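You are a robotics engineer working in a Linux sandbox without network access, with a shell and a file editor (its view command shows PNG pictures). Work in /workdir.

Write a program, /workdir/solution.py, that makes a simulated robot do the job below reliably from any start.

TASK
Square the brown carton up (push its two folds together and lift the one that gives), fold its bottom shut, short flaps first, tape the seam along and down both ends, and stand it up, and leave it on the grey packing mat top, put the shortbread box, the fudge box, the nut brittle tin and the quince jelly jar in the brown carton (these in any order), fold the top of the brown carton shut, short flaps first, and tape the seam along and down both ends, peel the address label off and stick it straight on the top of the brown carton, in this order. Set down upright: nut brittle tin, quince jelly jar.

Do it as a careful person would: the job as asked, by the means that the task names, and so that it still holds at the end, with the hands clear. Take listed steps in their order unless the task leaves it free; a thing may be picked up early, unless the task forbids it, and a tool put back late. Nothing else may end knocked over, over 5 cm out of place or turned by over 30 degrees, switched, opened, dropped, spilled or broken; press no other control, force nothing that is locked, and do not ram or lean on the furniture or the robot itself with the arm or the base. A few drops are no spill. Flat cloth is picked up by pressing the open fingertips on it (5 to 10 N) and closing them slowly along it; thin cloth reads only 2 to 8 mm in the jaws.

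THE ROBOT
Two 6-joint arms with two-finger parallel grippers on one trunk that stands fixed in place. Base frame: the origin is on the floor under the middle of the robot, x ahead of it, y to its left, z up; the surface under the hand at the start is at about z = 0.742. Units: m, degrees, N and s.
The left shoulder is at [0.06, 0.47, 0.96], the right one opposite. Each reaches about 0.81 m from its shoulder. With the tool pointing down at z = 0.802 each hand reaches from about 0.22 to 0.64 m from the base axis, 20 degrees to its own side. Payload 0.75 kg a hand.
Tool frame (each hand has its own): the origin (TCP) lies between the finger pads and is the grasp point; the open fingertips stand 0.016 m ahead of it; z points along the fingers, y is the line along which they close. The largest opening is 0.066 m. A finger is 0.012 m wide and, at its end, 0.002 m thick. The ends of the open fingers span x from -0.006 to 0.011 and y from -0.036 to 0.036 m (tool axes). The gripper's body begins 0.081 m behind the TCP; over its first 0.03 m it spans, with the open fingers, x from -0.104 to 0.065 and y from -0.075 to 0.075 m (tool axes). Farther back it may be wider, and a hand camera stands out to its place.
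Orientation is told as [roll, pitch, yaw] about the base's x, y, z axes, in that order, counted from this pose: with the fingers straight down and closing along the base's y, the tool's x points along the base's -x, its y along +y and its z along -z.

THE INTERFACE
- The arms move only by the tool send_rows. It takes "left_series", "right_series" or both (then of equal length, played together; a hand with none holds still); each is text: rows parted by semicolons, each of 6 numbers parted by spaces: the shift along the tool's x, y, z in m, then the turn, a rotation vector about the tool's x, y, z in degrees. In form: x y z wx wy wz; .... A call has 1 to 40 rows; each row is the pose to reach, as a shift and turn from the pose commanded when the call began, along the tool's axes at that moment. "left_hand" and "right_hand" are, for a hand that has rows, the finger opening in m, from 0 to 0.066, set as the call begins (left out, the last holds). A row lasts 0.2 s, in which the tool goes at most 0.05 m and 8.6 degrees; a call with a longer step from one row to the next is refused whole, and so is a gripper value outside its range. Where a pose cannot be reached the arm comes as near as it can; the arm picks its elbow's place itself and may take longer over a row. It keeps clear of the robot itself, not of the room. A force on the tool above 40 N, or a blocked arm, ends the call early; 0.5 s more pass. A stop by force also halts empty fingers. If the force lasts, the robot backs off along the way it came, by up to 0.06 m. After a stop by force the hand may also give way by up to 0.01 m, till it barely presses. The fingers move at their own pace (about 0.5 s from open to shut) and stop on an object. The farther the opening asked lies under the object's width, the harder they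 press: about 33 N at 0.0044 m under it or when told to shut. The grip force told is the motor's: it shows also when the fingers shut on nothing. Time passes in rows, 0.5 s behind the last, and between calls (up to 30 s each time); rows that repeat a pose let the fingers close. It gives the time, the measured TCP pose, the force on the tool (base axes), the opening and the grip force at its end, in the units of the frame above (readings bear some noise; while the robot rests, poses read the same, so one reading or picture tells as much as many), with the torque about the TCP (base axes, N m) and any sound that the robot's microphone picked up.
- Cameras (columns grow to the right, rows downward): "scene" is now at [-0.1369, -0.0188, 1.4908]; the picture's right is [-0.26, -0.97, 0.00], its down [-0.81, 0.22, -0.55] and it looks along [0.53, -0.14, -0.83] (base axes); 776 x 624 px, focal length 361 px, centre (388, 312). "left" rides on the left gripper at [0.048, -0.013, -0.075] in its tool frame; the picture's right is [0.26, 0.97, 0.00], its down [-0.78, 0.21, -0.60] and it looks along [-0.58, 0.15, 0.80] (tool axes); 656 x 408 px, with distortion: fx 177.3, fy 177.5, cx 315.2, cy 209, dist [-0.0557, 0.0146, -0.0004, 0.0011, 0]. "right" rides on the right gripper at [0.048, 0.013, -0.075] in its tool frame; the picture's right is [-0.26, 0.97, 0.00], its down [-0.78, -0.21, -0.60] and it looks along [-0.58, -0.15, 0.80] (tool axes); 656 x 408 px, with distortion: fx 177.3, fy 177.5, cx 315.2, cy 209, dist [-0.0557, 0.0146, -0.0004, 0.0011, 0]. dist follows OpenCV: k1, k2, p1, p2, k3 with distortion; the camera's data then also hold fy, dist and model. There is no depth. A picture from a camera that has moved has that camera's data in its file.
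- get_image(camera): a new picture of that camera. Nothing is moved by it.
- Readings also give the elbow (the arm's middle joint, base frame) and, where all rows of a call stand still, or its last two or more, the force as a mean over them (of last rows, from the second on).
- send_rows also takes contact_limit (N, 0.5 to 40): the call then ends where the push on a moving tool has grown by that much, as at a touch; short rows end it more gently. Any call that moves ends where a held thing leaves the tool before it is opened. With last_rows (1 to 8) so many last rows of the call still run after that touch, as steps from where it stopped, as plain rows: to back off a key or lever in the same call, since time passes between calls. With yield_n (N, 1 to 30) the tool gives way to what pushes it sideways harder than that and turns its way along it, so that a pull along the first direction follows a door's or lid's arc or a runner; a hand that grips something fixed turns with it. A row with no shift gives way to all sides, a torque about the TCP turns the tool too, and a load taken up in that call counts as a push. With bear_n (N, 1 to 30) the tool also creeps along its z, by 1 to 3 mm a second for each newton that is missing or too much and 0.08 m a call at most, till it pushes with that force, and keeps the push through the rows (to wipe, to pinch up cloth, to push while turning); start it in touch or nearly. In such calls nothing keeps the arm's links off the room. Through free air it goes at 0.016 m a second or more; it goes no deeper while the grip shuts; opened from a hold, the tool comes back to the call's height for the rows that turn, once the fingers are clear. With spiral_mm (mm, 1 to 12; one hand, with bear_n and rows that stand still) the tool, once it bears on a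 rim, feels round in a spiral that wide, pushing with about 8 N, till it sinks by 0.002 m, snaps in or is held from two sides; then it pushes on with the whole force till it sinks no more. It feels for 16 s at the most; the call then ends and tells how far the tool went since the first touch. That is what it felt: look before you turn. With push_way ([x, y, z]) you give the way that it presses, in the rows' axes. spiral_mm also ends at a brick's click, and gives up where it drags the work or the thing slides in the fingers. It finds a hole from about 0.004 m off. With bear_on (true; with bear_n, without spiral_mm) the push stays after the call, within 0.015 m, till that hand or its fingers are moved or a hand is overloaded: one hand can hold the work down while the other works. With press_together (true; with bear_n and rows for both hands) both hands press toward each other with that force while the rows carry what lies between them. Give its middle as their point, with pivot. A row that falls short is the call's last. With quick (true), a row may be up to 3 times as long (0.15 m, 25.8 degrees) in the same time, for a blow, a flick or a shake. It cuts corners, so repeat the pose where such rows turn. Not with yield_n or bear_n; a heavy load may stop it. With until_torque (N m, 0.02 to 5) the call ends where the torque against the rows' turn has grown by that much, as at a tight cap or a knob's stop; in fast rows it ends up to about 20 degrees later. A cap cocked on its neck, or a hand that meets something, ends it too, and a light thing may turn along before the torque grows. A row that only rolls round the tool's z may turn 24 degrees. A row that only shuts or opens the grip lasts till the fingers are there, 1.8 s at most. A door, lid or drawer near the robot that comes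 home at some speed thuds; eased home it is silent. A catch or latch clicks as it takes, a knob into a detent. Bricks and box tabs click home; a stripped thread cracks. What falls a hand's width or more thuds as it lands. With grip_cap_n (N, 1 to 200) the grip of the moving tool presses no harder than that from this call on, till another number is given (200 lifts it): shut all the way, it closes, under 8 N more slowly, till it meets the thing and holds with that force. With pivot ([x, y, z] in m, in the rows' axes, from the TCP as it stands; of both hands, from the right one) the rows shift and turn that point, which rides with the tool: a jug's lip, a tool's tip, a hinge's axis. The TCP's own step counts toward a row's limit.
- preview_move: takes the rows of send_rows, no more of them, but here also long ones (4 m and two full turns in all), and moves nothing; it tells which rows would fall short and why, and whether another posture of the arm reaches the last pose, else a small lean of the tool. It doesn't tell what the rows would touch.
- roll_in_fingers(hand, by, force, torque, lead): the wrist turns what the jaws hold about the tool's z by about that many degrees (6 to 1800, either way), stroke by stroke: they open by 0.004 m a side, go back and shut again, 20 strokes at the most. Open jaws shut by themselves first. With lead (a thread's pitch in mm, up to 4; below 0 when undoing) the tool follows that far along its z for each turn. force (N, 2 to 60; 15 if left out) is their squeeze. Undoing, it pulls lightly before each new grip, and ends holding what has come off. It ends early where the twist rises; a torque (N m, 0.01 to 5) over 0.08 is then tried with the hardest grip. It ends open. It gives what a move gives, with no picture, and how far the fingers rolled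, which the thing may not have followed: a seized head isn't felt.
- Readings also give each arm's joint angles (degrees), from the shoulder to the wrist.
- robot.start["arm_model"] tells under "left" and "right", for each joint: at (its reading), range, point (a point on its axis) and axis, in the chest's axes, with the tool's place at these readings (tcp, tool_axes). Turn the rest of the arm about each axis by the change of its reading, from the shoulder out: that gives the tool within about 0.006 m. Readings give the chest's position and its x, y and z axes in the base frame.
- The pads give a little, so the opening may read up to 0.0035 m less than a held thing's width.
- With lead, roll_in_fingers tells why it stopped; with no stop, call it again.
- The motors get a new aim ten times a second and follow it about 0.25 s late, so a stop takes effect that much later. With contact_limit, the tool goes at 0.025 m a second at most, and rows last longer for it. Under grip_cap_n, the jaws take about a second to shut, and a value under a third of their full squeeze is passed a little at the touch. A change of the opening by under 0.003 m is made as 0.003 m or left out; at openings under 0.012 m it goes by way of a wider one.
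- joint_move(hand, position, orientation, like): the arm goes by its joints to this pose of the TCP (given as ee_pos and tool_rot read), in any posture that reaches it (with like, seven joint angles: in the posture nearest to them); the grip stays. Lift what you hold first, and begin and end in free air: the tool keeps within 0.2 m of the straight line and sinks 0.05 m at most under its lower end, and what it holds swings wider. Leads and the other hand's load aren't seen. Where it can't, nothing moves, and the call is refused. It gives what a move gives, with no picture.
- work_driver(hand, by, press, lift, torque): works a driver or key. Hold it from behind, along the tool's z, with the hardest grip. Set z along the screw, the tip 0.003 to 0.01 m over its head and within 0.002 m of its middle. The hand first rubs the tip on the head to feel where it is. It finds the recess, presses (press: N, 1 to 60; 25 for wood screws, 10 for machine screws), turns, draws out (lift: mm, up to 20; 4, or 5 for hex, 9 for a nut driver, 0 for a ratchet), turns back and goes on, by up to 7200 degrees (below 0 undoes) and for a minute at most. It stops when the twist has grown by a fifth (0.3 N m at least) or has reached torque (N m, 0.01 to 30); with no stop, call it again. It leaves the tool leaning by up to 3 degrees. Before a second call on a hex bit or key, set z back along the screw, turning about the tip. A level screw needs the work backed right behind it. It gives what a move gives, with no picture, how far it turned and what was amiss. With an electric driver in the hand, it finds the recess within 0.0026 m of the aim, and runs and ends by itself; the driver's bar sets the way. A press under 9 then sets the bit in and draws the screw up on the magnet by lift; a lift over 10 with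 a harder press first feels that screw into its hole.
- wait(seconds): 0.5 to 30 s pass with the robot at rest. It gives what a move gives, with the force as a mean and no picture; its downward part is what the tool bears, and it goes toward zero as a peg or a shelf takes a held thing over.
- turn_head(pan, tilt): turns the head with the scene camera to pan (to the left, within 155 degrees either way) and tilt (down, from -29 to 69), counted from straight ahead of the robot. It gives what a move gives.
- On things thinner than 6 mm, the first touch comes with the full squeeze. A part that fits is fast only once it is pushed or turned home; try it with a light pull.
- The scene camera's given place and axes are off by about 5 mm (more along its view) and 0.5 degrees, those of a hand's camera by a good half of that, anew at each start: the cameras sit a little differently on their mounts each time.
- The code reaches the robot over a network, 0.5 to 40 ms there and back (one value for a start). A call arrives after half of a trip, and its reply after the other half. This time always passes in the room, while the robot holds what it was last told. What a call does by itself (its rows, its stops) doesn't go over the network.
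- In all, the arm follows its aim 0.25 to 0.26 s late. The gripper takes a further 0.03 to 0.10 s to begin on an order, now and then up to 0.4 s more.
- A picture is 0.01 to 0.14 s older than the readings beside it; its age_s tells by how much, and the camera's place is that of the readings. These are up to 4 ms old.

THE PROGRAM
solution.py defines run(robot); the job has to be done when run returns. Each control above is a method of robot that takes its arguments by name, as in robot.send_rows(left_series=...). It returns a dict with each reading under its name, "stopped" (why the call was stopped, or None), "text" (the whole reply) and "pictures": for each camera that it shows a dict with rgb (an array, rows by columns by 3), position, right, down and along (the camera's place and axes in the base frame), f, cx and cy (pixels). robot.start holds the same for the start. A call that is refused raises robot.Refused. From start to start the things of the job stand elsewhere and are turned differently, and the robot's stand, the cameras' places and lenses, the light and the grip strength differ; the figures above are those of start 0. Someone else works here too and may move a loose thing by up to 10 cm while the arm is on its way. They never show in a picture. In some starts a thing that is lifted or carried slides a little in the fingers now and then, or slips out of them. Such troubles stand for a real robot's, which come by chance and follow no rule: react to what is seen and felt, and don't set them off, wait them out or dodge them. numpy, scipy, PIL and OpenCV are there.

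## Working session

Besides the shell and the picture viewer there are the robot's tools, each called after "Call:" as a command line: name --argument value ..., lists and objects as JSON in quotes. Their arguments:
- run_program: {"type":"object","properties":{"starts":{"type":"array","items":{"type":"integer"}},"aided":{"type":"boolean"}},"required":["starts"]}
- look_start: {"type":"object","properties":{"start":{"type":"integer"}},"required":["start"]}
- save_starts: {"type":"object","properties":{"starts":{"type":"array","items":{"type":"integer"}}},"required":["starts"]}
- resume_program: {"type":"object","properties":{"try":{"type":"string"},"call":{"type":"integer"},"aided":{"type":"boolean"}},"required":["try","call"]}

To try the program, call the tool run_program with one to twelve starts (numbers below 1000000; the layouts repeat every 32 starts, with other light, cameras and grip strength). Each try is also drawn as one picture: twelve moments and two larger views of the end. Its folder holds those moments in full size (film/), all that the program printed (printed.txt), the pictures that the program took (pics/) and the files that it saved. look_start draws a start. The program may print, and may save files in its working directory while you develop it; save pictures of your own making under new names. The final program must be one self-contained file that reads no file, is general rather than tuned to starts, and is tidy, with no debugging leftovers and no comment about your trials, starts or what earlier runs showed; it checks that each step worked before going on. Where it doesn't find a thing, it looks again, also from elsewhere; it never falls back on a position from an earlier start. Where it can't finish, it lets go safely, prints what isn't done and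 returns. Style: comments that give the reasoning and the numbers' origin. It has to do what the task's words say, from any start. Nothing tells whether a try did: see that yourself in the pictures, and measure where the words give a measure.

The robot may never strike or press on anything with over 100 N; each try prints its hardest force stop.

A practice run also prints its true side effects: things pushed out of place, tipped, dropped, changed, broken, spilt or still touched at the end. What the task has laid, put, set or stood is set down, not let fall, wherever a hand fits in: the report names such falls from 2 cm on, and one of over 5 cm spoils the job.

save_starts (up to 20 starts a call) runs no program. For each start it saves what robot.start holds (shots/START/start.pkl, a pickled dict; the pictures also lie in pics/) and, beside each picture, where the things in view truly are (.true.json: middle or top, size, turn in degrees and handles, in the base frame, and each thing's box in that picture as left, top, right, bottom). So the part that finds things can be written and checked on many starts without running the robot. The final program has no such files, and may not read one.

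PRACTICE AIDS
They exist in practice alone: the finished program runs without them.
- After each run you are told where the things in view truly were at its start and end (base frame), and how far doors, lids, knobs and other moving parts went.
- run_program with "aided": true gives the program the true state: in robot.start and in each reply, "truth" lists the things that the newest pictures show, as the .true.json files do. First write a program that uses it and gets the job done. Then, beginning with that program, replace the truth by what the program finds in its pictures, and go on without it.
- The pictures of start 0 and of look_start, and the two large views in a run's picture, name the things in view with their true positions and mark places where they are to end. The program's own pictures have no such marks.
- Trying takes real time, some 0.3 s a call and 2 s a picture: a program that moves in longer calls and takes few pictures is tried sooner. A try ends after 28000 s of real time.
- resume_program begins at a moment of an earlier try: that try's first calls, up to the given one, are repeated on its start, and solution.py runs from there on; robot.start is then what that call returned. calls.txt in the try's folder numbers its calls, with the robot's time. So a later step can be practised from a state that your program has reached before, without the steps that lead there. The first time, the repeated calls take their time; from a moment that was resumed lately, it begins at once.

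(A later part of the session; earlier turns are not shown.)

```bash
cd /workdir; cat dev/carton.py; sed -n 1,400p dev/steps.py
```

```text
# ---------------------------------------------------------------- the carton

LONG, SHORT, FLAP, BOARD, SLOT = 0.22, 0.15, 0.075, 0.004, 0.002
HINGE = (0.051, 0.047)  # long and short flaps hinge this far from the walls' middle


CUBE = np.array(list(product((-1, 1), repeat=3)))


def vertices(middles, axes, halves):
    """The eight corners of each of some blocks."""
    return middles[:, None] + (CUBE * halves[:, None]) @ axes.transpose(0, 2, 1)


class Carton:
    """Where the carton is and how it is folded.

    Its x runs along a long wall and its z toward the end that is being worked on. Walls 0 to 3
    go round z, the long ones first and third; `skew` is the angle inside corner 0. Flap angles
    (0 straight, 90 shut) are listed for the +z end, then for the other end.
    """

    def __init__(self, centre, R, skew=90.0, flaps=np.zeros(8)):
        self.centre, self.R, self.skew, self.flaps = vec(*centre), R, skew, vec(*flaps)

    def but(self, **changes):
        return Carton(**{**vars(self), **changes})

    @property
    def yaw(self):
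        return heading(self.R[:, 0])

    @property
    def upright(self):
        return self.R[2, 2] > 0.9

    def corner(self, i):
        along, across = ((-1, -1), (1, -1), (1, 1), (-1, 1))[i % 4]
        return self.centre + self.R @ (along * LONG * EX + across * SHORT * flat(self.skew)) / 2

    def wall(self, i):
        """Middle of the wall's inner face, its direction and its outward normal."""
        a, b = self.corner(i), self.corner(i + 1)
        return (a + b) / 2, unit(b - a), np.cross(unit(b - a), self.R[:, 2])

    def flap(self, i, angle=None):
        """Middle of the hinge, the way from there to the free edge, and the outer face's normal."""
        middle, _, out = self.wall(i)
        end = self.R[:, 2] * (1 if i < 4 else -1)
        angle = self.flaps[i] if angle is None else angle
        return (middle + end * HINGE[i % 2] + out * BOARD / 2,
                end * cos(angle) - out * sin(angle), out * cos(angle) + end * sin(angle))

    def boards(self):
        """Middles, axes and half sizes of the four walls and the eight flaps."""
        along = np.array([EX, flat(self.skew), -EX, -flat(self.skew)] * 3)
        out = along[:, [1, 0, 2]] * (1, -1, 0)
        end = np.repeat([EZ, EZ, -EZ], 4, axis=0)
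        angle = np.radians(np.r_[np.zeros(4), self.flaps])[:, None]
        way, normal = end * np.cos(angle) - out * np.sin(angle), out * np.cos(angle) + end * np.sin(angle)
        length, hinge = np.tile((LONG, SHORT), 6), np.tile(HINGE, 6)
        middles = (out * BOARD - np.roll(along * length[:, None], -1, axis=0)) / 2
        middles[4:] += (end * hinge[:, None] + way * FLAP / 2)[4:]
        halves = np.column_stack([length / 2, hinge, np.full(12, BOARD / 2)])
        halves[4:, 0] -= SLOT
        halves[4:, 1] = FLAP / 2
        return self.centre + middles @ self.R.T, self.R @ np.stack([along, way, normal], axis=2), halves

    def lowest(self):
        return vertices(*self.boards())[..., 2].min()

    def grounded(self):
        return self.but(centre=self.centre + (MAT - self.lowest()) * EZ)

    def folded(self, angle, *which):
        return self.but(flaps=[angle if i in which else now for i, now in enumerate(self.flaps)])

    def moved(self, x, y, yaw):
        """The carton elsewhere; a half turn makes no odds to it, so it turns the short way."""
        return self.but(centre=(x, y, self.centre[2]), R=rz(wrap(yaw - self.yaw, 180)) @ self.R)

    def from_other_end(self):
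        """The same carton, with its z toward the other end."""
        return Carton(self.centre, self.R @ rx(180), 180 - self.skew, self.flaps[[6, 5, 4, 7, 2, 1, 0, 3]])

    def is_near(self, other, distance, angle):
        return np.linalg.norm(self.centre - other.centre) < distance and np.linalg.norm(turn_between(self.R, other.R)) < angle

    def lid(self):
        """The middle of the shut end's outside, and the way along its seam toward the robot."""
        return self.centre + (HINGE[0] + BOARD / 2) * EZ, self.R[:, 0] * -np.sign(self.R[0, 0])

    def side_of(self, flaps, hand):
        """Which of these flaps faces this hand's side."""
        return max(flaps, key=lambda i: self.wall(i)[2] @ (EY if hand == "left" else -EY))

    def __call__(self, points):
        """The carton as an obstacle."""
        return np.min([outside(*(np.abs((points - middle) @ axes) - half).T)
                       for middle, axes, half in zip(*self.boards())], axis=0)


def lying(x, y, yaw, skew):
    """The carton on a long wall, x along `yaw` and its z to the right of that."""
    return Carton((x, y, MAT + BOARD + SHORT * sin(skew) / 2), rz(yaw) @ rx(90), skew)


def on_end(x, y, yaw, skew=90.0, legs=FLAP):
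    """The carton with its z up, standing on its lower flaps' edges or (legs=0) on a shut end."""
    return Carton((x, y, MAT + max(legs, BOARD / 2) + HINGE[0]), rz(yaw), skew, [0] * 4 + [0 if legs else 90] * 4)


# ---------------------------------------------------------------- looking

def see_carton(b, *others):
    """Find the carton, as it is believed to stand or as one of `others`. If need be search wider, then with the head turned.

    Of a true fit about a quarter of the edges show, of a false one an eighth.
    """
    guesses, fits = [b.carton] + [other for other in others if other is not b.carton], []
    wide = {"reach": 0.17, "turns": range(-90, 91, 7), "skews": range(-60, 61, 15)}
    for pan, search in ((None, {}), (None, wide), (-20, wide)):
        view = look(b, pan=pan)
        fits.append(find_carton(view, b.mat, guesses, **search))
        note('carton', b, view, guesses, *fits[-1])
        if fits[-1][1] > 0.19:
            break
    carton, shown = max(fits, key=lambda fit: fit[1])
    if shown < 0.13:
        raise Stuck("the carton is not to be made out")
    b.carton = carton
    return carton


def see_things(b, *names):
    """Find these things on the table, if need be with the head turned."""
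    missing = list(names)
    for name in names:
        b.things.pop(name, None)
    for pan in (None, 15, -25):
        view = look(b, pan=pan)
        view.hide(vertices(*b.carton.boards()), 0)
        for name in list(missing):
            thing, score = find_thing(view, b.mat, blank(name), b.things.values())
            note('thing', b, view, thing, score)
            if score > 0.5:
                b.things[name] = thing
                missing.remove(name)
        if not missing:
            return


def whereabouts(b, name):
    if name not in b.things:
        see_things(b, name)
    if name not in b.things:
        raise Stuck("the %s is not to be seen" % name)
    return b.things[name]


def recheck(b, hand, thing):
    """The thing as the hand close to it sees it: someone may have moved it meanwhile."""
    view = look(b, hand)
    found, shown = refine_thing(Edges(view), thing, 0.009)
    note('recheck', b, view, found, shown)
    if shown < 0.12:
        raise Stuck("the %s is not where it was" % thing.name)
    return found


# ---------------------------------------------------------------- common moves

def raised(pose, by):
    return pose[0] + by * EZ, pose[1]


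def backed(pose, by):
    return pose[0] - by * pose[1][:, 2], pose[1]


def park(b, *hands):
    for hand in hands:
        if np.linalg.norm(b.goal(hand)[0] - PARK[hand][0]) > 0.05:
            b.jump(hand, *PARK[hand], like=solve_joints(hand, *PARK[hand]))


def back_off(b, hand):
    """Back the way the fingers point, then up and toward the hand's own side."""
    pose = b.pose(hand)
    b.take_over([hand])
    for by, step in ((0.01 * EZ, 0.015), (0.1 * EZ + 0.04 * unit(SHOULDER[hand] - pose[0]), 0.035)):
        p, R = backed(pose, 0.04)
        try:
            b.move(hand, (p + by + unit(SHOULDER[hand] - p) * max(0, 1.5 * overreach(hand, p + by, R)), R), step=step)
        except Stuck as trouble:
            print("While backing off: %s." % trouble)


def withdraw(b):
    """After a step that went wrong: let go, back off and park."""
    b.holding = False
    b.take_over(HANDS)
    for hand in HANDS:
        if np.linalg.norm(b.goal(hand)[0] - PARK[hand][0]) > 0.05:
            b.grip(hand, min(0.066, b.opening(hand) + 0.012))
            back_off(b, hand)
    park(b, *HANDS)


def take_positions(b, plans, expected):
    """Bring the hands to their routes' starts and see that the carton is still there. Gives the routes side by side."""
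    carton = b.carton
    for hand, plan in plans.items():
        b.begin(hand, plan)
    if not see_carton(b).is_near(carton, 0.012, 6):
        raise Stuck("the carton is not where it was")
    b.carton, b.expected = carton, expected
    return [dict(zip(plans, poses)) for poses in zip(*[plan.route for plan in plans.values()])]


def finish(b):
    """Park, and see whether the carton is as expected or still as before."""
    before, b.carton = b.carton, b.expected
    park(b, *HANDS)
    b.expected = see_carton(b, before)


def turning(start, end, gap=0.0):
    """Poses of the carton from one rest to another, just clear of the mat in between."""
    poses = [end.but(centre=p, R=R) for p, R in between((start.centre, start.R), (end.centre, end.R), 9)]
    return [pose.but(centre=pose.centre + (MAT + gap - pose.lowest()) * EZ) for pose in poses]


# ---------------------------------------------------------------- choosing the carton's place for a step

def supposing(b, carton):
    trial = copy(b)
    trial.carton = carton
    return trial


def gap_to(thing, cartons):
    points = np.vstack([thing.rim() + share * thing.size[2] * EZ for share in (0.1, 0.9)])
    return min(carton(points).min() for carton in cartons)


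def places(b, carton, x, y, yaws):
    """Places on the mat for the carton, the nearest to (x, y) and the first yaw first."""
    grid = [at for at in product(x + np.arange(-0.04, 0.07, 0.02), y + np.arange(-0.15, 0.07, 0.03), yaws)
            if at[0] > b.mat[0] - 0.065 and abs(at[1] - b.mat[1]) < 0.15]
    return [carton.moved(*at) for at in sorted(grid, key=lambda at: np.linalg.norm((at - vec(x, y, yaws[0])) * (1.3, 1, 0.003)))]


def best_place(b, options, *planners):
    """The first of these places that leaves the steps room to spare, else the roomiest. Goods in the way are moved."""
    def room_at(place, things):
        # The carton may stay as close to a thing as it is now.
        for gap, poses in ((0.015, [place]), (0.004, turning(b.carton, place)[1::2])):
            if any(gap_to(thing, poses) < min(gap, gap_to(thing, [b.carton]) - 0.002) for thing in things.values()):
                return -math.inf
        trial = supposing(b, place)
        trial.things = things
        try:
            return min(plan.room for planner in planners for plan in planner(trial).values())
        except NoWay:
            return -math.inf

    def roomiest(things):
        best = (-math.inf, None)
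        for place in options:
            best = max(best, (room_at(place, things), place), key=lambda option: option[0])
            if best[0] > 3:
                break
        note('place', b, planners, options, best)
        return best

    room, place = roomiest(b.things)
    if room < 0:
        fixtures = {name: thing for name, thing in b.things.items() if name not in GOODS}
        most, wanted = roomiest(fixtures)

        def harmless(thing):
            return room_at(wanted, {**fixtures, thing.name: thing}) > min(most, 3) - 1

        for name in GOODS if most > room + 2 else ():
            if name in b.things and not harmless(b.things[name]):
                move_aside(b, b.things[name], harmless)
                room, place = roomiest(b.things)
    if place is None:
        raise NoWay("there is no place from which to go on with the carton")
    return place


# ---------------------------------------------------------------- putting the carton up

def plan_drag(b, target):
    carton = b.carton

    def drag_the_carton(tilt, near, turned):
        spot = carton.centre + carton.R @ vec(0.01, 0.004, near)
        R = aim(heading(spot - SHOULDER["right"]) + turned - wrap(target.yaw - carton.yaw) / 2, tilt)
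        start = put(spot, R, fingertip())
        end = placed((target.centre, target.R), relative((carton.centre, carton.R), start))
        return [raised(start, 0.12), raised(start, 0.012), start, pushing(start, -9 * EZ), pushing(end, -9 * EZ), raised(end, 0.01), raised(end, 0.1)]
    return {"right": b.choose("right", drag_the_carton, product((15, 28, 40), (0, 0.04), (0, 20, -20)))}


def drag_flat(b, target):
    """Slide the flat carton under the open right hand's fingertips: they hold better on it than it does on the mat."""
    route = take_positions(b, plan_drag(b, target), target)
    b.move_both(route[1:2], {"right": 0.066})
    b.settle("right")
    b.move_both(route[2:5], step=0.008, swing=2.5); show(b, 'dragged')
    b.move_both(route[5:])
    finish(b)


def feel_mat(b, hand, point, R, tip):
    """The height at which this fingertip reads when it is on the mat beside `point`."""
    b.move(hand, put((*point[:2], MAT + 0.015), R, tip))
    b.move(hand, put((*point[:2], MAT), R, tip), step=0.005)
    if not b.press(hand, -EZ, 0.03):
        raise Stuck("the %s hand does not find the mat" % hand)
    return b.where(hand, tip)[2]


def ledge_of(carton):
    """A long flap is 4 mm longer than the short one that lies on it, which leaves a ledge."""
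    return carton.corner(0) + carton.R @ vec(0.11, 0, HINGE[0] + FLAP)


def under_fold(carton, angle, turned, lowest, floor=MAT, out=0.0):
    """The right hand's lower finger under the right fold, with the short wall there raised by `angle`.

    Card hardly slides on a steep finger, so the fold keeps its place near the tip until the wall lies against the finger.
    """
    along, near = carton.R[:, 0], carton.R[:, 2]
    swing, tilt = turned + min(angle, 60) / 3, np.interp(angle, (0, 40), (lowest, 75))
    slope = max(angle, math.degrees(math.atan2(cos(tilt), sin(tilt) * sin(swing))))
    overlap = np.interp(angle, (0, 35, 65), (0.013, 0.016, 0.025))
    point = carton.corner(1) + 0.03 * near + along * (SHORT * cos(angle) - overlap * cos(slope) + BOARD * sin(angle) + out)
    point[2] = floor + max(0.0015, SHORT * sin(angle) - overlap * sin(slope) + BOARD * max(0, -cos(angle)))
    R = edgewise(heading(-near) + swing, tilt, 1)
    return put(point, R, lower_tip(R, 0.06))


def opened(carton, skew=90.0):
    """The lying carton with its walls raised."""
    return carton.but(skew=skew, centre=carton.corner(0) + carton.R @ (LONG * EX + SHORT * flat(skew)) / 2)


def plan_lifting(b, carton):
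    def lift_the_fold(lowest, turned):
        start = under_fold(carton, 0, turned, lowest, out=0.03)
        return [raised(start, 0.12), start] + [under_fold(carton, angle, turned, lowest) for angle in range(0, 141, 10)]
    return b.choose("right", lift_the_fold, product((58, 52, 45), (62, 55, 48)), enough=7)


def plan_opening(b):
    carton, near = b.carton, b.carton.R[:, 2]

    def rising_flaps(points):
        return outside((ledge_of(carton) - points) @ -near + 0.002, points[:, 2] - MAT - SHORT - 0.01)

    def pin_the_ledge(turned, tilt):
        R = edgewise(heading(-near) + turned, tilt, -1)
        return [put(ledge_of(carton) + near * out + z * EZ, R, lower_tip(R, 0)) for out, z in ((0.02, 0.1), (0.02, -0.002), (0, -0.002))]

    # Finding the ledge pushes the carton a centimetre away and turns it by 4 degrees.
    pushed = carton.moved(*(carton.centre - 0.012 * near + 0.004 * carton.R[:, 0])[:2], carton.yaw - 4)
    return {"right": plan_lifting(b, pushed),
            "left": b.choose("left", pin_the_ledge, product((0, -10), (45, 48, 42)), [rising_flaps], enough=7)}


def pin_lower_layer(b, plan):
    """The left fingertips come to press on the lower long flap."""
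    R = take_positions(b, {"left": plan}, opened(b.carton))[0]["left"][1]
    carton, tip = b.carton, lower_tip(R, 0)
    b.grip("left", 0.0)
    mat = feel_mat(b, "left", ledge_of(carton) + 0.02 * carton.R[:, 2], R, tip)
    # The fingertip glides in between the two layers' heights, so that the upper layer stops it over the ledge.
    height = 0.0075
    for _ in range(4):
        ledge, near = ledge_of(carton), carton.R[:, 2]
        b.move("left", put((*(ledge + 0.03 * near)[:2], mat + height), R, tip), step=0.01)
        b.glide("left", -0.042 * near)
        b.move("left", pushing(put((*(ledge - 0.015 * near)[:2], mat), R, tip), -14 * EZ, tip), step=0.005)
        level = b.where("left", tip)[2] - mat
        log('mat', mat, 'ledge', level); show(b, 'pin')
        if FAKE or 0.001 < level < 0.006:
            return
        height += 0.002 if level < 0.001 else -0.002
        b.move("left", put((*(ledge - 0.012 * near)[:2], mat + 0.025), R, tip))
        b.shift("left", 0.04 * near)
        carton = see_carton(b)
    raise Stuck("the left fingertip does not come to rest on the ledge")


def open_flat(b):
    """Hold the lower layer down, lift the right fold and push it over toward the left one.

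    The creases spring back by 45 degrees, so the walls go on to their stop at 135.
    """
    pin_lower_layer(b, plan_opening(b)["left"])
    carton = see_carton(b)
    plan = plan_lifting(b, carton)
    p, R = plan.route[1]
    b.begin("right", plan)
    b.grip("right", 0.06)
    floor = feel_mat(b, "right", p + R @ lower_tip(R, 0.06), R, lower_tip(R, 0.06))

    def lift(angles, step, out=0.0):
        b.move("right", *[under_fold(carton, angle, *plan.option[::-1], floor, out) for angle in angles], step=step)

    lift([0], 0.005, 0.03)
    lift([0], 0.005); show(b, 'under %.4f' % floor)
    lift([5, 10], 0.005); show(b, 'th10')
    lift([20], 0.006); show(b, 'th20')
    lift([30, 40], 0.006); show(b, 'th40')
    b.carton = opened(carton, 40)
    rising = see_carton(b, carton).is_near(opened(carton, 40), 0.025, 10)
    if rising:
        carton = b.carton
        lift(range(50, 91, 10), 0.012); show(b, 'th90')
        lift(range(100, 141, 10), 0.012); show(b, 'th140')
        b.wait(6); show(b, 'held')  # the creases creep while they are held
    lift(range(130, 69, -10) if rising else range(30, -1, -10), 0.02); show(b, 'back')
    b.expected = opened(carton, 90 if rising else 10)
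    b.move("left", (None, None), raised(backed(b.goal("left"), 0.04), 0.01))
    b.move("right", backed(b.goal("right"), 0.05))
    b.move_both([{hand: raised(b.goal(hand), 0.12) for hand in HANDS}])
    finish(b)


def flap_grip(carton, i, swing, side, offset, bend=0.0):
    """Jaws on flap i, bent outward by `bend`; the fingers cross its edge `swing` off square."""
    hinge, way, normal = carton.flap(i, carton.flaps[i] - bend)
    edge = carton.wall(i)[1]
    return hinge + way * (FLAP - 0.02) + edge * offset, tool(edge * sin(swing) - way * cos(swing), normal, edge * side)


def plan_carry(b, target, flaps, hands=("right", "left")):
    """One hand pinches one of these flaps and brings the carton to `target`.

    It slides only on a shut end: open flaps would fold under it.
    """
    carton = b.carton
    lift = 0 if carton.upright and carton.flaps[4] > 45 else 0.008
    way = turning(carton, target, lift)

    def carry_the_carton(i, swing, side, bend):
        # A flap springs back from 20 degrees outward, which spares the wrist; the carton's weight bends it by 5.
        offset = 0.3 * (carton.centre - carton.wall(i)[0]) @ carton.wall(i)[1] * 2
        start, end = (flap_grip(pose, i, swing, side, offset, angle) for pose, angle in ((carton, bend), (target, 0 if lift else bend)))
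        astride, free = (flap_grip(pose, i, swing, side, offset)[0] for pose in (carton, target))
        return ([raised(backed((astride, start[1]), 0.06), 0.04), backed((astride, start[1]), 0.05), (astride, start[1]), start]
                + [flap_grip(pose, i, swing, side, offset, max(5, bend - 5 * k) if lift else bend) for k, pose in enumerate(way)]
                + [end, (free, end[1]), backed((free, end[1]), 0.07)])

    options = [(i, swing, side, bend) for swing, bend, side, i in product((0, 15, -15, 25, -25), (0, 20), (1, -1), flaps)
               if carton(outline(*flap_grip(carton, i, swing, side, 0, bend))).min() > 0.008]
    for hand in hands:
        try:
            return {hand: b.choose(hand, carry_the_carton, options, least=-3 if lift else 4)}
        except NoWay:
            if hand == hands[-1]:
                raise


def carry(b, target, plans):
    (hand,) = plans
    route = take_positions(b, plans, target)
    b.move_both(route[1:3], {hand: 0.05}); show(b, 'astride')
    b.move_both(route[3:4] * 3, {hand: 0.0}, step=0.01); show(b, 'grip')
    if b.opening(hand) < 0.001 and not FAKE:
        raise Stuck("the %s hand missed the flap" % hand)
    b.move_both(route[4:-3], step=0.02, swing=4); show(b, 'over')
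    b.move_both(route[-3:-2], step=0.005); show(b, 'down')
    b.move_both(route[-2:-1] * 3, {hand: 0.04}, step=0.01)
    b.move_both(route[-1:])
    finish(b)


def slide(b, target, flaps=range(4)):
    """Bring the standing carton to a place by a pinched flap, in stages where the wrist cannot do it in one."""
    for _ in range(5):
        if b.carton.is_near(target, 0.012, 5):
            return
        for stage in turning(b.carton, b.carton.moved(*target.centre[:2], target.yaw))[::-3]:
            try:
                plans = plan_carry(b, stage, flaps)
                break
            except NoWay:
                continue
        else:
            return
        carry(b, stage, plans)


# ---------------------------------------------------------------- folding an end shut

def on_flap(carton, i, angle, R, out=0.0):
    """The fingertips on flap i at this angle, pushing unless they stay `out`; they slide toward the hinge so as not to go deep."""
    hinge, way, normal = carton.flap(i, angle)
    lever, bend = np.interp(angle, (0, 90, 135), (0.058, 0.055, 0.045)), angle - carton.flaps[i]
    # What a hinge resists with (N m), as felt: stiff for 25 degrees, then yielding.
    torque = 0 if out else np.interp(bend, (0, 25, 100), (0, 0.13, 0.27)) * (1.45, 1.0)[i % 2]
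    return pushing(put(hinge + way * lever + normal * (0.005 + out), R, fingertip()), -normal * torque / lever)
```

```bash
cd /workdir; sed -n 400,800p dev/steps.py
```

```text
def plan_short_folds(b):
    """Both at once, so that the carton stays put, and as far in as the goods allow: they spring back by 45 per cent."""
    carton, plans = b.carton, {}
    for hand in HANDS:
        i = carton.side_of((1, 3), hand)
        first = carton.flaps[i]

        def fold_a_short_flap(last, turned, roll):
            def at(angle, out=0.0):
                R = aim(heading(-carton.wall(i)[2]) + turned, np.interp(angle, (-55, 0, 40, 120), (72, 55, 55, last)), roll)
                return on_flap(carton, i, angle, R, out)
            away = backed(at(first, 0.012), 0.04)
            return ([raised(away, 0.06), away, at(first, 0.012)] + [at(angle) for angle in np.linspace(first, 134, 11)]
                    + [at(75, 0.005), raised(backed(at(75), 0.05), 0.03)])
        others = [other_hand(*[pose[:2] for pose in plans["left"].route[-4:]])] if plans else []
        plans[hand] = b.choose(hand, fold_a_short_flap, product((30, 40), (0, 12, -12), (180, 0)), [carton.folded(135, 1, 3), *others], enough=8)
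    return plans


def fold_short_flaps(b):
    route = take_positions(b, plan_short_folds(b), b.carton.folded(75, 1, 3))
    b.move_both(route[1:3], {hand: 0.04 for hand in HANDS}); show(b, 'beside')
    b.move_both(route[3:9], step=0.008); show(b, 'half')
    b.move_both(route[9:-2], step=0.008); show(b, 'over')
    b.wait(3)
    b.move_both(route[-2:], step=0.02)
    finish(b)


def plan_long_fold(b, hand, also=()):
    carton = b.carton
    i = carton.side_of((0, 2), hand)
    first = carton.flaps[i]

    def fold_a_long_flap(turned, tilt, roll):
        def at(angle, out=0.0):
            R = aim(heading(-carton.wall(i)[2]) + turned, np.interp(angle, (-55, 0), (tilt + 17, tilt)), roll)
            return on_flap(carton, i, angle, R, out)
        away = backed(at(first, 0.012), 0.04)
        return ([raised(away, 0.06), away, at(first, 0.012)] + [at(angle) for angle in np.linspace(first, 90, 9)]
                + [at(60, 0.005), raised(backed(at(60), 0.05), 0.03)])
    return b.choose(hand, fold_a_long_flap, product((0, 20, -20, 40, -40), (55, 45), (180, 0)), [carton.folded(90, 0, 1, 2, 3), *also], enough=15)


def plan_hold(b, also=()):
    """The left hand presses both long flaps down near the robot's end, a finger either side of the seam.

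    Later it makes way for the tape gun and presses on the lid's left edge instead.
    """
    top, seam = b.carton.lid()

    def hold_both_flaps(turned, tilt, roll):
        astride, beside = aim(heading(seam) + 180 - turned, tilt, roll), aim(heading(seam) + 120, 55, roll)
        stops = ((astride, 0.06, 0, 0.09, 0), (astride, 0.06, 0, 0.05, 0), (astride, 0.06, 0, 0.02, 6), (astride, 0.06, 0, 0, 17),
                 (astride, 0.06, 0, 0.03, 0), (astride, 0.06, 0.09, 0.06, 0),
                 (beside, 0, 0.09, 0.05, 0), (beside, 0, 0.055, 0.02, 0), (beside, 0, 0.055, 0, 0), (beside, 0, 0.055, 0, 14))
        return [pushing(put(top + s * seam + left * np.cross(seam, EZ) + z * EZ, R, fingertip()), -force * EZ) for R, s, left, z, force in stops]
    return b.choose("left", hold_both_flaps, product((35, 45, 55), (50, 42, 35), (180, 0)), [b.carton.folded(90, 0, 1, 2, 3), *also], enough=8)


def hold_shut(b, plan):
    """Gives the rest of the hand's route."""
    b.begin("left", plan)
    b.move("left", plan.route[1], jaws=0.066)
    b.settle("left")
    b.move("left", *plan.route[2:4], step=0.008); show(b, 'holding')
    return plan.route[4:]


def plan_long_folds(b):
    """Short flaps that stand above level jam the long ones, so the open right hand is wedged in
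    between them, holding both down with its fingers' flanks until the left long flap has caught them.
    """
    carton = b.carton
    inward = -carton.wall(carton.side_of((0, 2), "right"))[2]

    def hold_both_short_flaps(tilt, roll):
        low = put(carton.centre - 0.03 * inward + (HINGE[1] - 0.024) * EZ, aim(heading(inward), tilt, roll), fingertip())
        return [raised(low, 0.14), raised(low, 0.06), low]

    left = plan_long_fold(b, "left")
    right = plan_long_fold(b, "right", [other_hand(left.route[11][:2])])
    plans = {"left": left, "right": right, "hold": plan_hold(b, [other_hand(right.route[-3][:2])])}
    if carton.flaps[[0, 2]].max() < 25:
        plans["wedge"] = b.choose("right", hold_both_short_flaps, product((18, 14, 22), (0, 180)), [carton, other_hand(*[pose[:2] for pose in left.route[6:10]])])
    return plans


def fold_long_flaps(b):
    """Ends with the left hand holding them shut, and gives the rest of its route."""
    plans = plan_long_folds(b)
    left, right, wedge = plans["left"].route, plans["right"].route, plans.get("wedge")
    take_positions(b, {"left": plans["left"], "right": wedge or plans["right"]}, b.carton.folded(45, 0, 2).folded(85, 1, 3))
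    b.move("left", *left[1:3], jaws=0.0)
    if wedge:
        b.move("right", wedge.route[1], jaws=0.066)
        b.settle("right")
        b.move("right", wedge.route[2], step=0.006); show(b, 'wedge')
    b.move("left", *left[3:10], step=0.008); show(b, 'left')
    if wedge:
        b.move("right", wedge.route[0], jaws=0.04)
    b.move("left", *left[10:12], step=0.008); show(b, 'left')
    b.begin("right", plans["right"])
    b.move("right", *right[1:3], jaws=0.0)
    # The left hand leans against the right one's push, which would shift the light carton.
    for k in (3, 6, 9):
        b.move_both([{"right": (p, R, push), "left": pushing(left[11], R @ push[0] * (-1, -1, 0) - 11 * EZ)} for p, R, push in right[k:k + 3]], step=0.008); show(b, 'right')
    b.wait(3)
    b.move("left", left[11], *left[-2:], step=0.02)
    b.carton = b.carton.folded(90, 0, 1, 2, 3)
    rest = hold_shut(b, plans["hold"])
    b.move("right", *right[-2:], step=0.02)
    park(b, "right")
    return rest


# ---------------------------------------------------------------- taping

GUN_HOLD = (GUN_GRIP, aim(0, -17, 180))  # the tool in the gun's frame


def handle_grip(gun, roll):
    return placed(gun.frame(), (GUN_GRIP, aim(0, 0, roll)))


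def grip_handle(b, roll):
    above = raised(handle_grip(whereabouts(b, "tape gun"), roll), 0.11)
    b.jump("right", *above, like=solve_joints("right", *above))
    b.move("right", raised(above, -0.03), jaws=0.066)
    gun = b.things["tape gun"] = recheck(b, "right", b.things["tape gun"])
    b.move("right", raised(handle_grip(gun, roll), 0.04), jaws=0.045)
    b.settle("right")
    b.move("right", handle_grip(gun, roll), step=0.015)
    b.settle("right")
    b.grip("right", 0.0); show(b, 'grip')
    if not 0.017 < b.opening("right") < 0.028 and not FAKE:
        raise Stuck("the right hand missed the tape gun's handle")
    return gun


def let_go_of_gun(b, gun):
    b.holding = False
    b.grip("right", 0.045)
    b.shift("right", 0.1 * EZ)
    b.things["tape gun"] = gun


def shift_gun(b, to):
    """Slide and turn the gun on the table."""
    gun = grip_handle(b, 0)
    b.move("right", *[handle_grip(gun.at(*at), 0) for at in np.linspace((*gun.foot[:2], gun.yaw), (*to.foot[:2], gun.yaw + wrap(to.yaw - gun.yaw)), 5)], step=0.01)
    let_go_of_gun(b, to)


def ready_gun(b):
    """The roll has to lie on the camera's side of the hand; the wrist reaches that only with the gun near and turned to the left."""
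    gun = whereabouts(b, "tape gun")
    handy = heading(handle_grip(gun, 0)[0] - SHOULDER["right"]) + 24
    if wrap(handy - gun.yaw) > 3 or gun.foot[0] > 0.55:
        shift_gun(b, gun.at(min(gun.foot[0], 0.54), gun.foot[1], max(handy, wrap(gun.yaw))))
        park(b, "right")


def gun_swing(gun):
    """The hand's way up from the table: the heavy roll stays behind and comes to hang under the fingers."""
    p, R = handle_grip(gun, 180)
    return [(p + 0.2 * sin(a) * EZ + 0.1 * (1 - cos(a)) * flat(gun.yaw), R) for a in range(0, 91, 15)]


# With the fingers pointing up, the gun swings back until its roll rests on a finger, which is a hold that repeats.
GUN_POSTURES = np.array([(-25, 10, 70, 0, 90, 80), (-25, 10, 85, 0, 40, 0), (-25, 10, 90, 0, -15, 0), (-25, 10, 90, 0, -85, 0), (-10, 10, 90, 0, -35, 0)], float)


def take_gun(b):
    gun = grip_handle(b, 180)
    del b.things["tape gun"]
    b.holding = True
    b.move("right", *gun_swing(gun), step=0.02)
    b.shift("right", 0.08 * EZ)
    for q in GUN_POSTURES:
        b.by_joints("right", q)
    return gun


def lay_gun(b, gun):
    for q in GUN_POSTURES[2::-1]:
        b.by_joints("right", q)
    route = gun_swing(gun)[-2::-1]
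    b.jump("right", *raised(route[0], 0.06), like=solve_joints("right", *route[-1]))
    b.move("right", *route, step=0.015); show(b, 'gun down')
    let_go_of_gun(b, gun)
    park(b, "right")


def tape_stations(last_rake):
    """The roller's way up the far wall, along the seam toward the robot and down the near wall, in six parts.

    Each station is (along the seam, above the lid, rake, push along the seam, push upward). The tape
    takes from about 6 N on. The rakes keep the roll, the blade and the hand off the carton.
    """
    edge, r = LONG / 2 + BOARD, ROLLER_RADIUS
    wall = edge + r
    return ([(-wall - 0.04, 0.05, 105, 0, 0), (-wall - 0.012, -0.05, 118, 0, 0)],
            [(-wall, -0.05, 118, 4, 1)] + [(-wall, z, 118, 8, 2) for z in (-0.05, -0.035, -0.02, -0.005)]
            + [(-wall - 0.004, 0.004, 116, 0, 0), (-edge - 0.006, r + 0.006, 105, 0, 0), (-edge + 0.008, r + 0.006, 62, 0, 0)],
            [(-edge + 0.008, r, 62, 0.5, -6)] + [(s, r, 62, 1, -10) for s in np.linspace(-edge + 0.008, -0.03, 4)],
            [(s, r, np.interp(s, (-0.03, 0.1), (62, 40)), 1, -10) for s in (0, 0.03, 0.06, 0.085, edge - 0.006)],
            [(edge, r + 0.004, last_rake, 0, 0), (wall + 0.008, r + 0.004, last_rake, 0, 0), (wall + 0.006, -0.006, last_rake, 0, 0),
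             (wall, -0.006, last_rake, -4, 0), (wall, -0.008, last_rake, -8, 0)] + [(wall, z, last_rake, -8, -2) for z in (-0.02, -0.035, -0.05)],
            [(wall + 0.01, -0.05, last_rake + 6, 0, 0), (edge + 0.05, 0, 45, 0, 0), (edge + 0.06, 0.07, 45, 0, 0)])


def gun_at(carton, hold, s, z, rake, along, up):
    """The hand's pose for a station; `rake` is how far the handle is raised from the way of travel."""
    top, seam = carton.lid()
    force = along * seam + up * EZ
    x, y = -seam * cos(rake) - EZ * sin(rake), EZ * cos(rake) - seam * sin(rake)
    p, R = put(top + s * seam + z * EZ, np.column_stack([x, y, np.cross(x, y)]), ROLLER)
    across = R @ unit(np.cross(ROLLER - GUN_GRIP, EZ))
    give = np.interp(force @ across, (-7, -4, 4, 7), (-0.014, -0.004, 0.004, 0.014))  # the handle rocks between the narrow fingers
    return pushing(placed((p + give * across, R), hold), force, relative(hold, (ROLLER, np.eye(3)))[0])


def see_hold(b, hold):
    """The gun's hold as it would be with nothing pushing on it."""
    view = look(b, "right")
    view.pose = relative(b.pose("right"), view.pose)
    (p, R), match = find_hold(view, hold)
    note('hold', b, view, (p, R), match)
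    if match < 0.5:
        raise Stuck("the tape gun is not in the hand as it should be")
    return p, R @ rz(heading(R[0]))


def plan_taping(b):
    def tape_the_seam(last_rake):
        return [gun_at(b.carton, GUN_HOLD, *station) for part in tape_stations(last_rake) for station in part]
    return {"right": b.choose("right", tape_the_seam, product((36, 29, 22)), [b.carton], enough=4)}


def tape_seam(b, helping):
    """One strip over the shut end. The left hand holds it, and goes on along `helping` once half the strip is stuck."""
    carton, plan = b.carton, plan_taping(b)["right"]
    parts = tape_stations(*plan.option)
    gun = take_gun(b)
    try:
        hold = see_hold(b, GUN_HOLD)
        b.jump("right", *gun_at(carton, hold, *parts[0][0])[:2], like=plan.posture)

        def roll(stations):
            # The gun shifts in the fingers with every push, so the hand's camera keeps track of it.
            nonlocal hold
            for station in stations:
                b.move("right", gun_at(carton, hold, *station), step=0.006 if any(station[3:]) else 0.012, swing=4)
                hold = see_hold(b, hold); note('station', b, carton, hold, station)

        roll(parts[0] + parts[1] + parts[2])
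        b.move("left", helping[0], step=0.01)
        b.move("left", helping[1])
        roll(parts[3])
        # The light carton would slide from the push on its near wall.
        b.move("left", *helping[2:4], jaws=0.0)
        b.move("left", *helping[4:], step=0.005); show(b, 'pressed')
        roll(parts[4])
        b.move("right", *[gun_at(carton, hold, *station) for station in parts[5]])
        b.shift("right", 0.12 * np.cross(EZ, carton.lid()[1]))  # this tears the tape off at the blade
        b.move("left", helping[3], helping[2])
    except Stuck:
        back_off(b, "left")
        park(b, "left")
        if b.opening("right") > 0.015:
            b.shift("right", 0.12 * EZ)
            b.shift("right", 0.12 * np.cross(EZ, carton.lid()[1]))
            lay_gun(b, gun)
        raise
    lay_gun(b, gun)
    b.carton, b.expected = carton.folded(45, 0, 2), carton
    finish(b)


# ---------------------------------------------------------------- turning the carton over

def plan_steering(b, target):
    """The squared carton slides to `target` caged at two opposite corners between the open fingers."""
    carton, plans = b.carton, {}
    way = [(pose.centre, pose.R) for pose in (carton, target)]
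    first = max(range(4), key=lambda i: unit(carton.corner(i) - carton.centre) @ flat(105))
    for hand, i in (("left", first), ("right", first + 2)):
        inward, diagonal = carton.yaw + 45 + 90 * i, unit(carton.centre - carton.corner(i))

        def steer_the_carton(tilt, turned):
            R = aim(inward + turned, tilt)
            beside, on = (relative(way[0], put(carton.corner(i) + depth * flat(inward) + 0.01 * EZ, R, fingertip())) for depth in (-0.015, 0.02))
            return ([raised(placed(way[0], beside), 0.14), placed(way[0], beside), placed(way[0], on)]
                    + [pushing(placed(frame, on), 4 * frame[1] @ carton.R.T @ diagonal) for frame in way]
                    + [placed(way[1], beside), raised(placed(way[1], beside), 0.14)])
        plans[hand] = b.choose(hand, steer_the_carton, product((50, 60, 40, 70), (0, 10, -10)), [carton, target])
    return plans


def steer(b, target):
    if b.carton.is_near(target, 0.008, 3):
        return
    route = take_positions(b, plan_steering(b, target), target)
    b.move_both(route[1:2], {hand: 0.05 for hand in HANDS})
    b.move_both(route[2:-2], step=0.007, swing=2); show(b, 'steered')
    b.move_both(route[-2:-1], step=0.01)
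    b.move_both(route[-1:])
    finish(b)


def tumbled(carton):
    """The carton a quarter turn on, its shut end away from the robot."""
    across = carton.wall(carton.side_of((0, 2), "left"))[2]
    return carton.but(R=turn(90 * across) @ carton.R).grounded()


def plan_tumble(b):
    """Both hands' fingertips clamp the long walls and roll the carton over."""
    carton, end, plans = b.carton, tumbled(b.carton), {}
    across = carton.wall(carton.side_of((0, 2), "left"))[2]
    near = np.cross(EZ, across)
    way = [(pose.centre, pose.R) for pose in (carton, *turning(carton, end, 0.012), end)]
    for hand, out in (("left", across), ("right", -across)):
        # Fingertips hold on a wall only while they lie about level, so they lean 12 degrees at most.
        def roll_the_carton(lean, phase, roll):
            side = EZ * cos(phase) + near * sin(phase)
            R = tool(-out * cos(lean) - side * sin(lean), np.cross(out, side), out) @ rz(roll)
            middle = carton.centre + 0.005 * EZ + 0.02 * near + out * (SHORT / 2 + BOARD)
            beside, on = (relative(way[0], put(middle + out * gap, R, fingertip())) for gap in (0.02, 0.001))
            return ([raised(placed(way[0], beside), 0.13), placed(way[0], beside), placed(way[0], on)]
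                    + [pushing(placed(frame, on), -8 * frame[1] @ carton.R.T @ out) for frame in way]
                    + [placed(way[-1], beside), raised(placed(way[-1], beside), 0.13)])
        plans[hand] = b.choose(hand, roll_the_carton, product((12, 4), (45, 65, 25, 90), (0, 180)))
    return plans


def tumble(b):
    route = take_positions(b, plan_tumble(b), tumbled(b.carton))
    b.move_both(route[1:2], {hand: 0.04 for hand in HANDS})
    b.settle(*HANDS)
    b.move_both(route[2:4], step=0.006); show(b, 'clamped')
    b.move_both(route[4:-3], step=0.012, swing=4); show(b, 'over')
    b.move_both(route[-3:-2], step=0.004); show(b, 'down')
    b.move_both(route[-2:-1], step=0.008)
    b.move_both(route[-1:])
    finish(b)


def plan_spreading(b, flaps):
    """Two facing flaps are bent outward at once, so that the light carton does not tip. From 98 degrees they return to 54."""
    carton, plans = b.carton, {}
    for hand in HANDS:
        i = carton.side_of(flaps, hand)
        first = carton.flaps[i]

        def spread_a_flap(tilt, turned, roll):
            R = aim(heading(carton.flap(i)[0] - SHOULDER[hand]) + turned, tilt, roll)

            def at(angle, gap=0.0):
                hinge, way, normal = carton.flap(i, angle)
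                lever = np.interp(-angle, (0, 45, 90), (0.064, 0.05, 0.044))
                torque = 0 if gap else (0.007, 0.005)[i % 2] * (first - angle)  # N m a degree, as felt
                return pushing(put(hinge + way * lever - normal * (0.005 + gap), R, fingertip()), normal * torque / lever)
            return ([raised(at(first, 0.02), 0.06), at(first, 0.02)] + [at(angle) for angle in np.linspace(first, -98, 7)]
                    + [at(angle, 0.005) for angle in (-70, -45)] + [raised(at(-45, 0.005), 0.1)])
        others = [other_hand(*[pose[:2] for pose in plans["left"].route[1:3]])] if plans else []
        plans[hand] = b.choose(hand, spread_a_flap, product((15, 25, 35), (0, 40, -40), (0, 180, 90, -90)), [carton.folded(-98, *flaps), *others])
    return plans


def spread(b, flaps):
    route = take_positions(b, plan_spreading(b, flaps), b.carton.folded(-54, *flaps))
    b.move_both(route[1:2], {hand: 0.0 for hand in HANDS})
    b.settle(*HANDS)
    b.move_both(route[2:-3], step=0.008); show(b, 'out')
    b.wait(1)
    b.move_both(route[-3:], step=0.015)
    finish(b)
```

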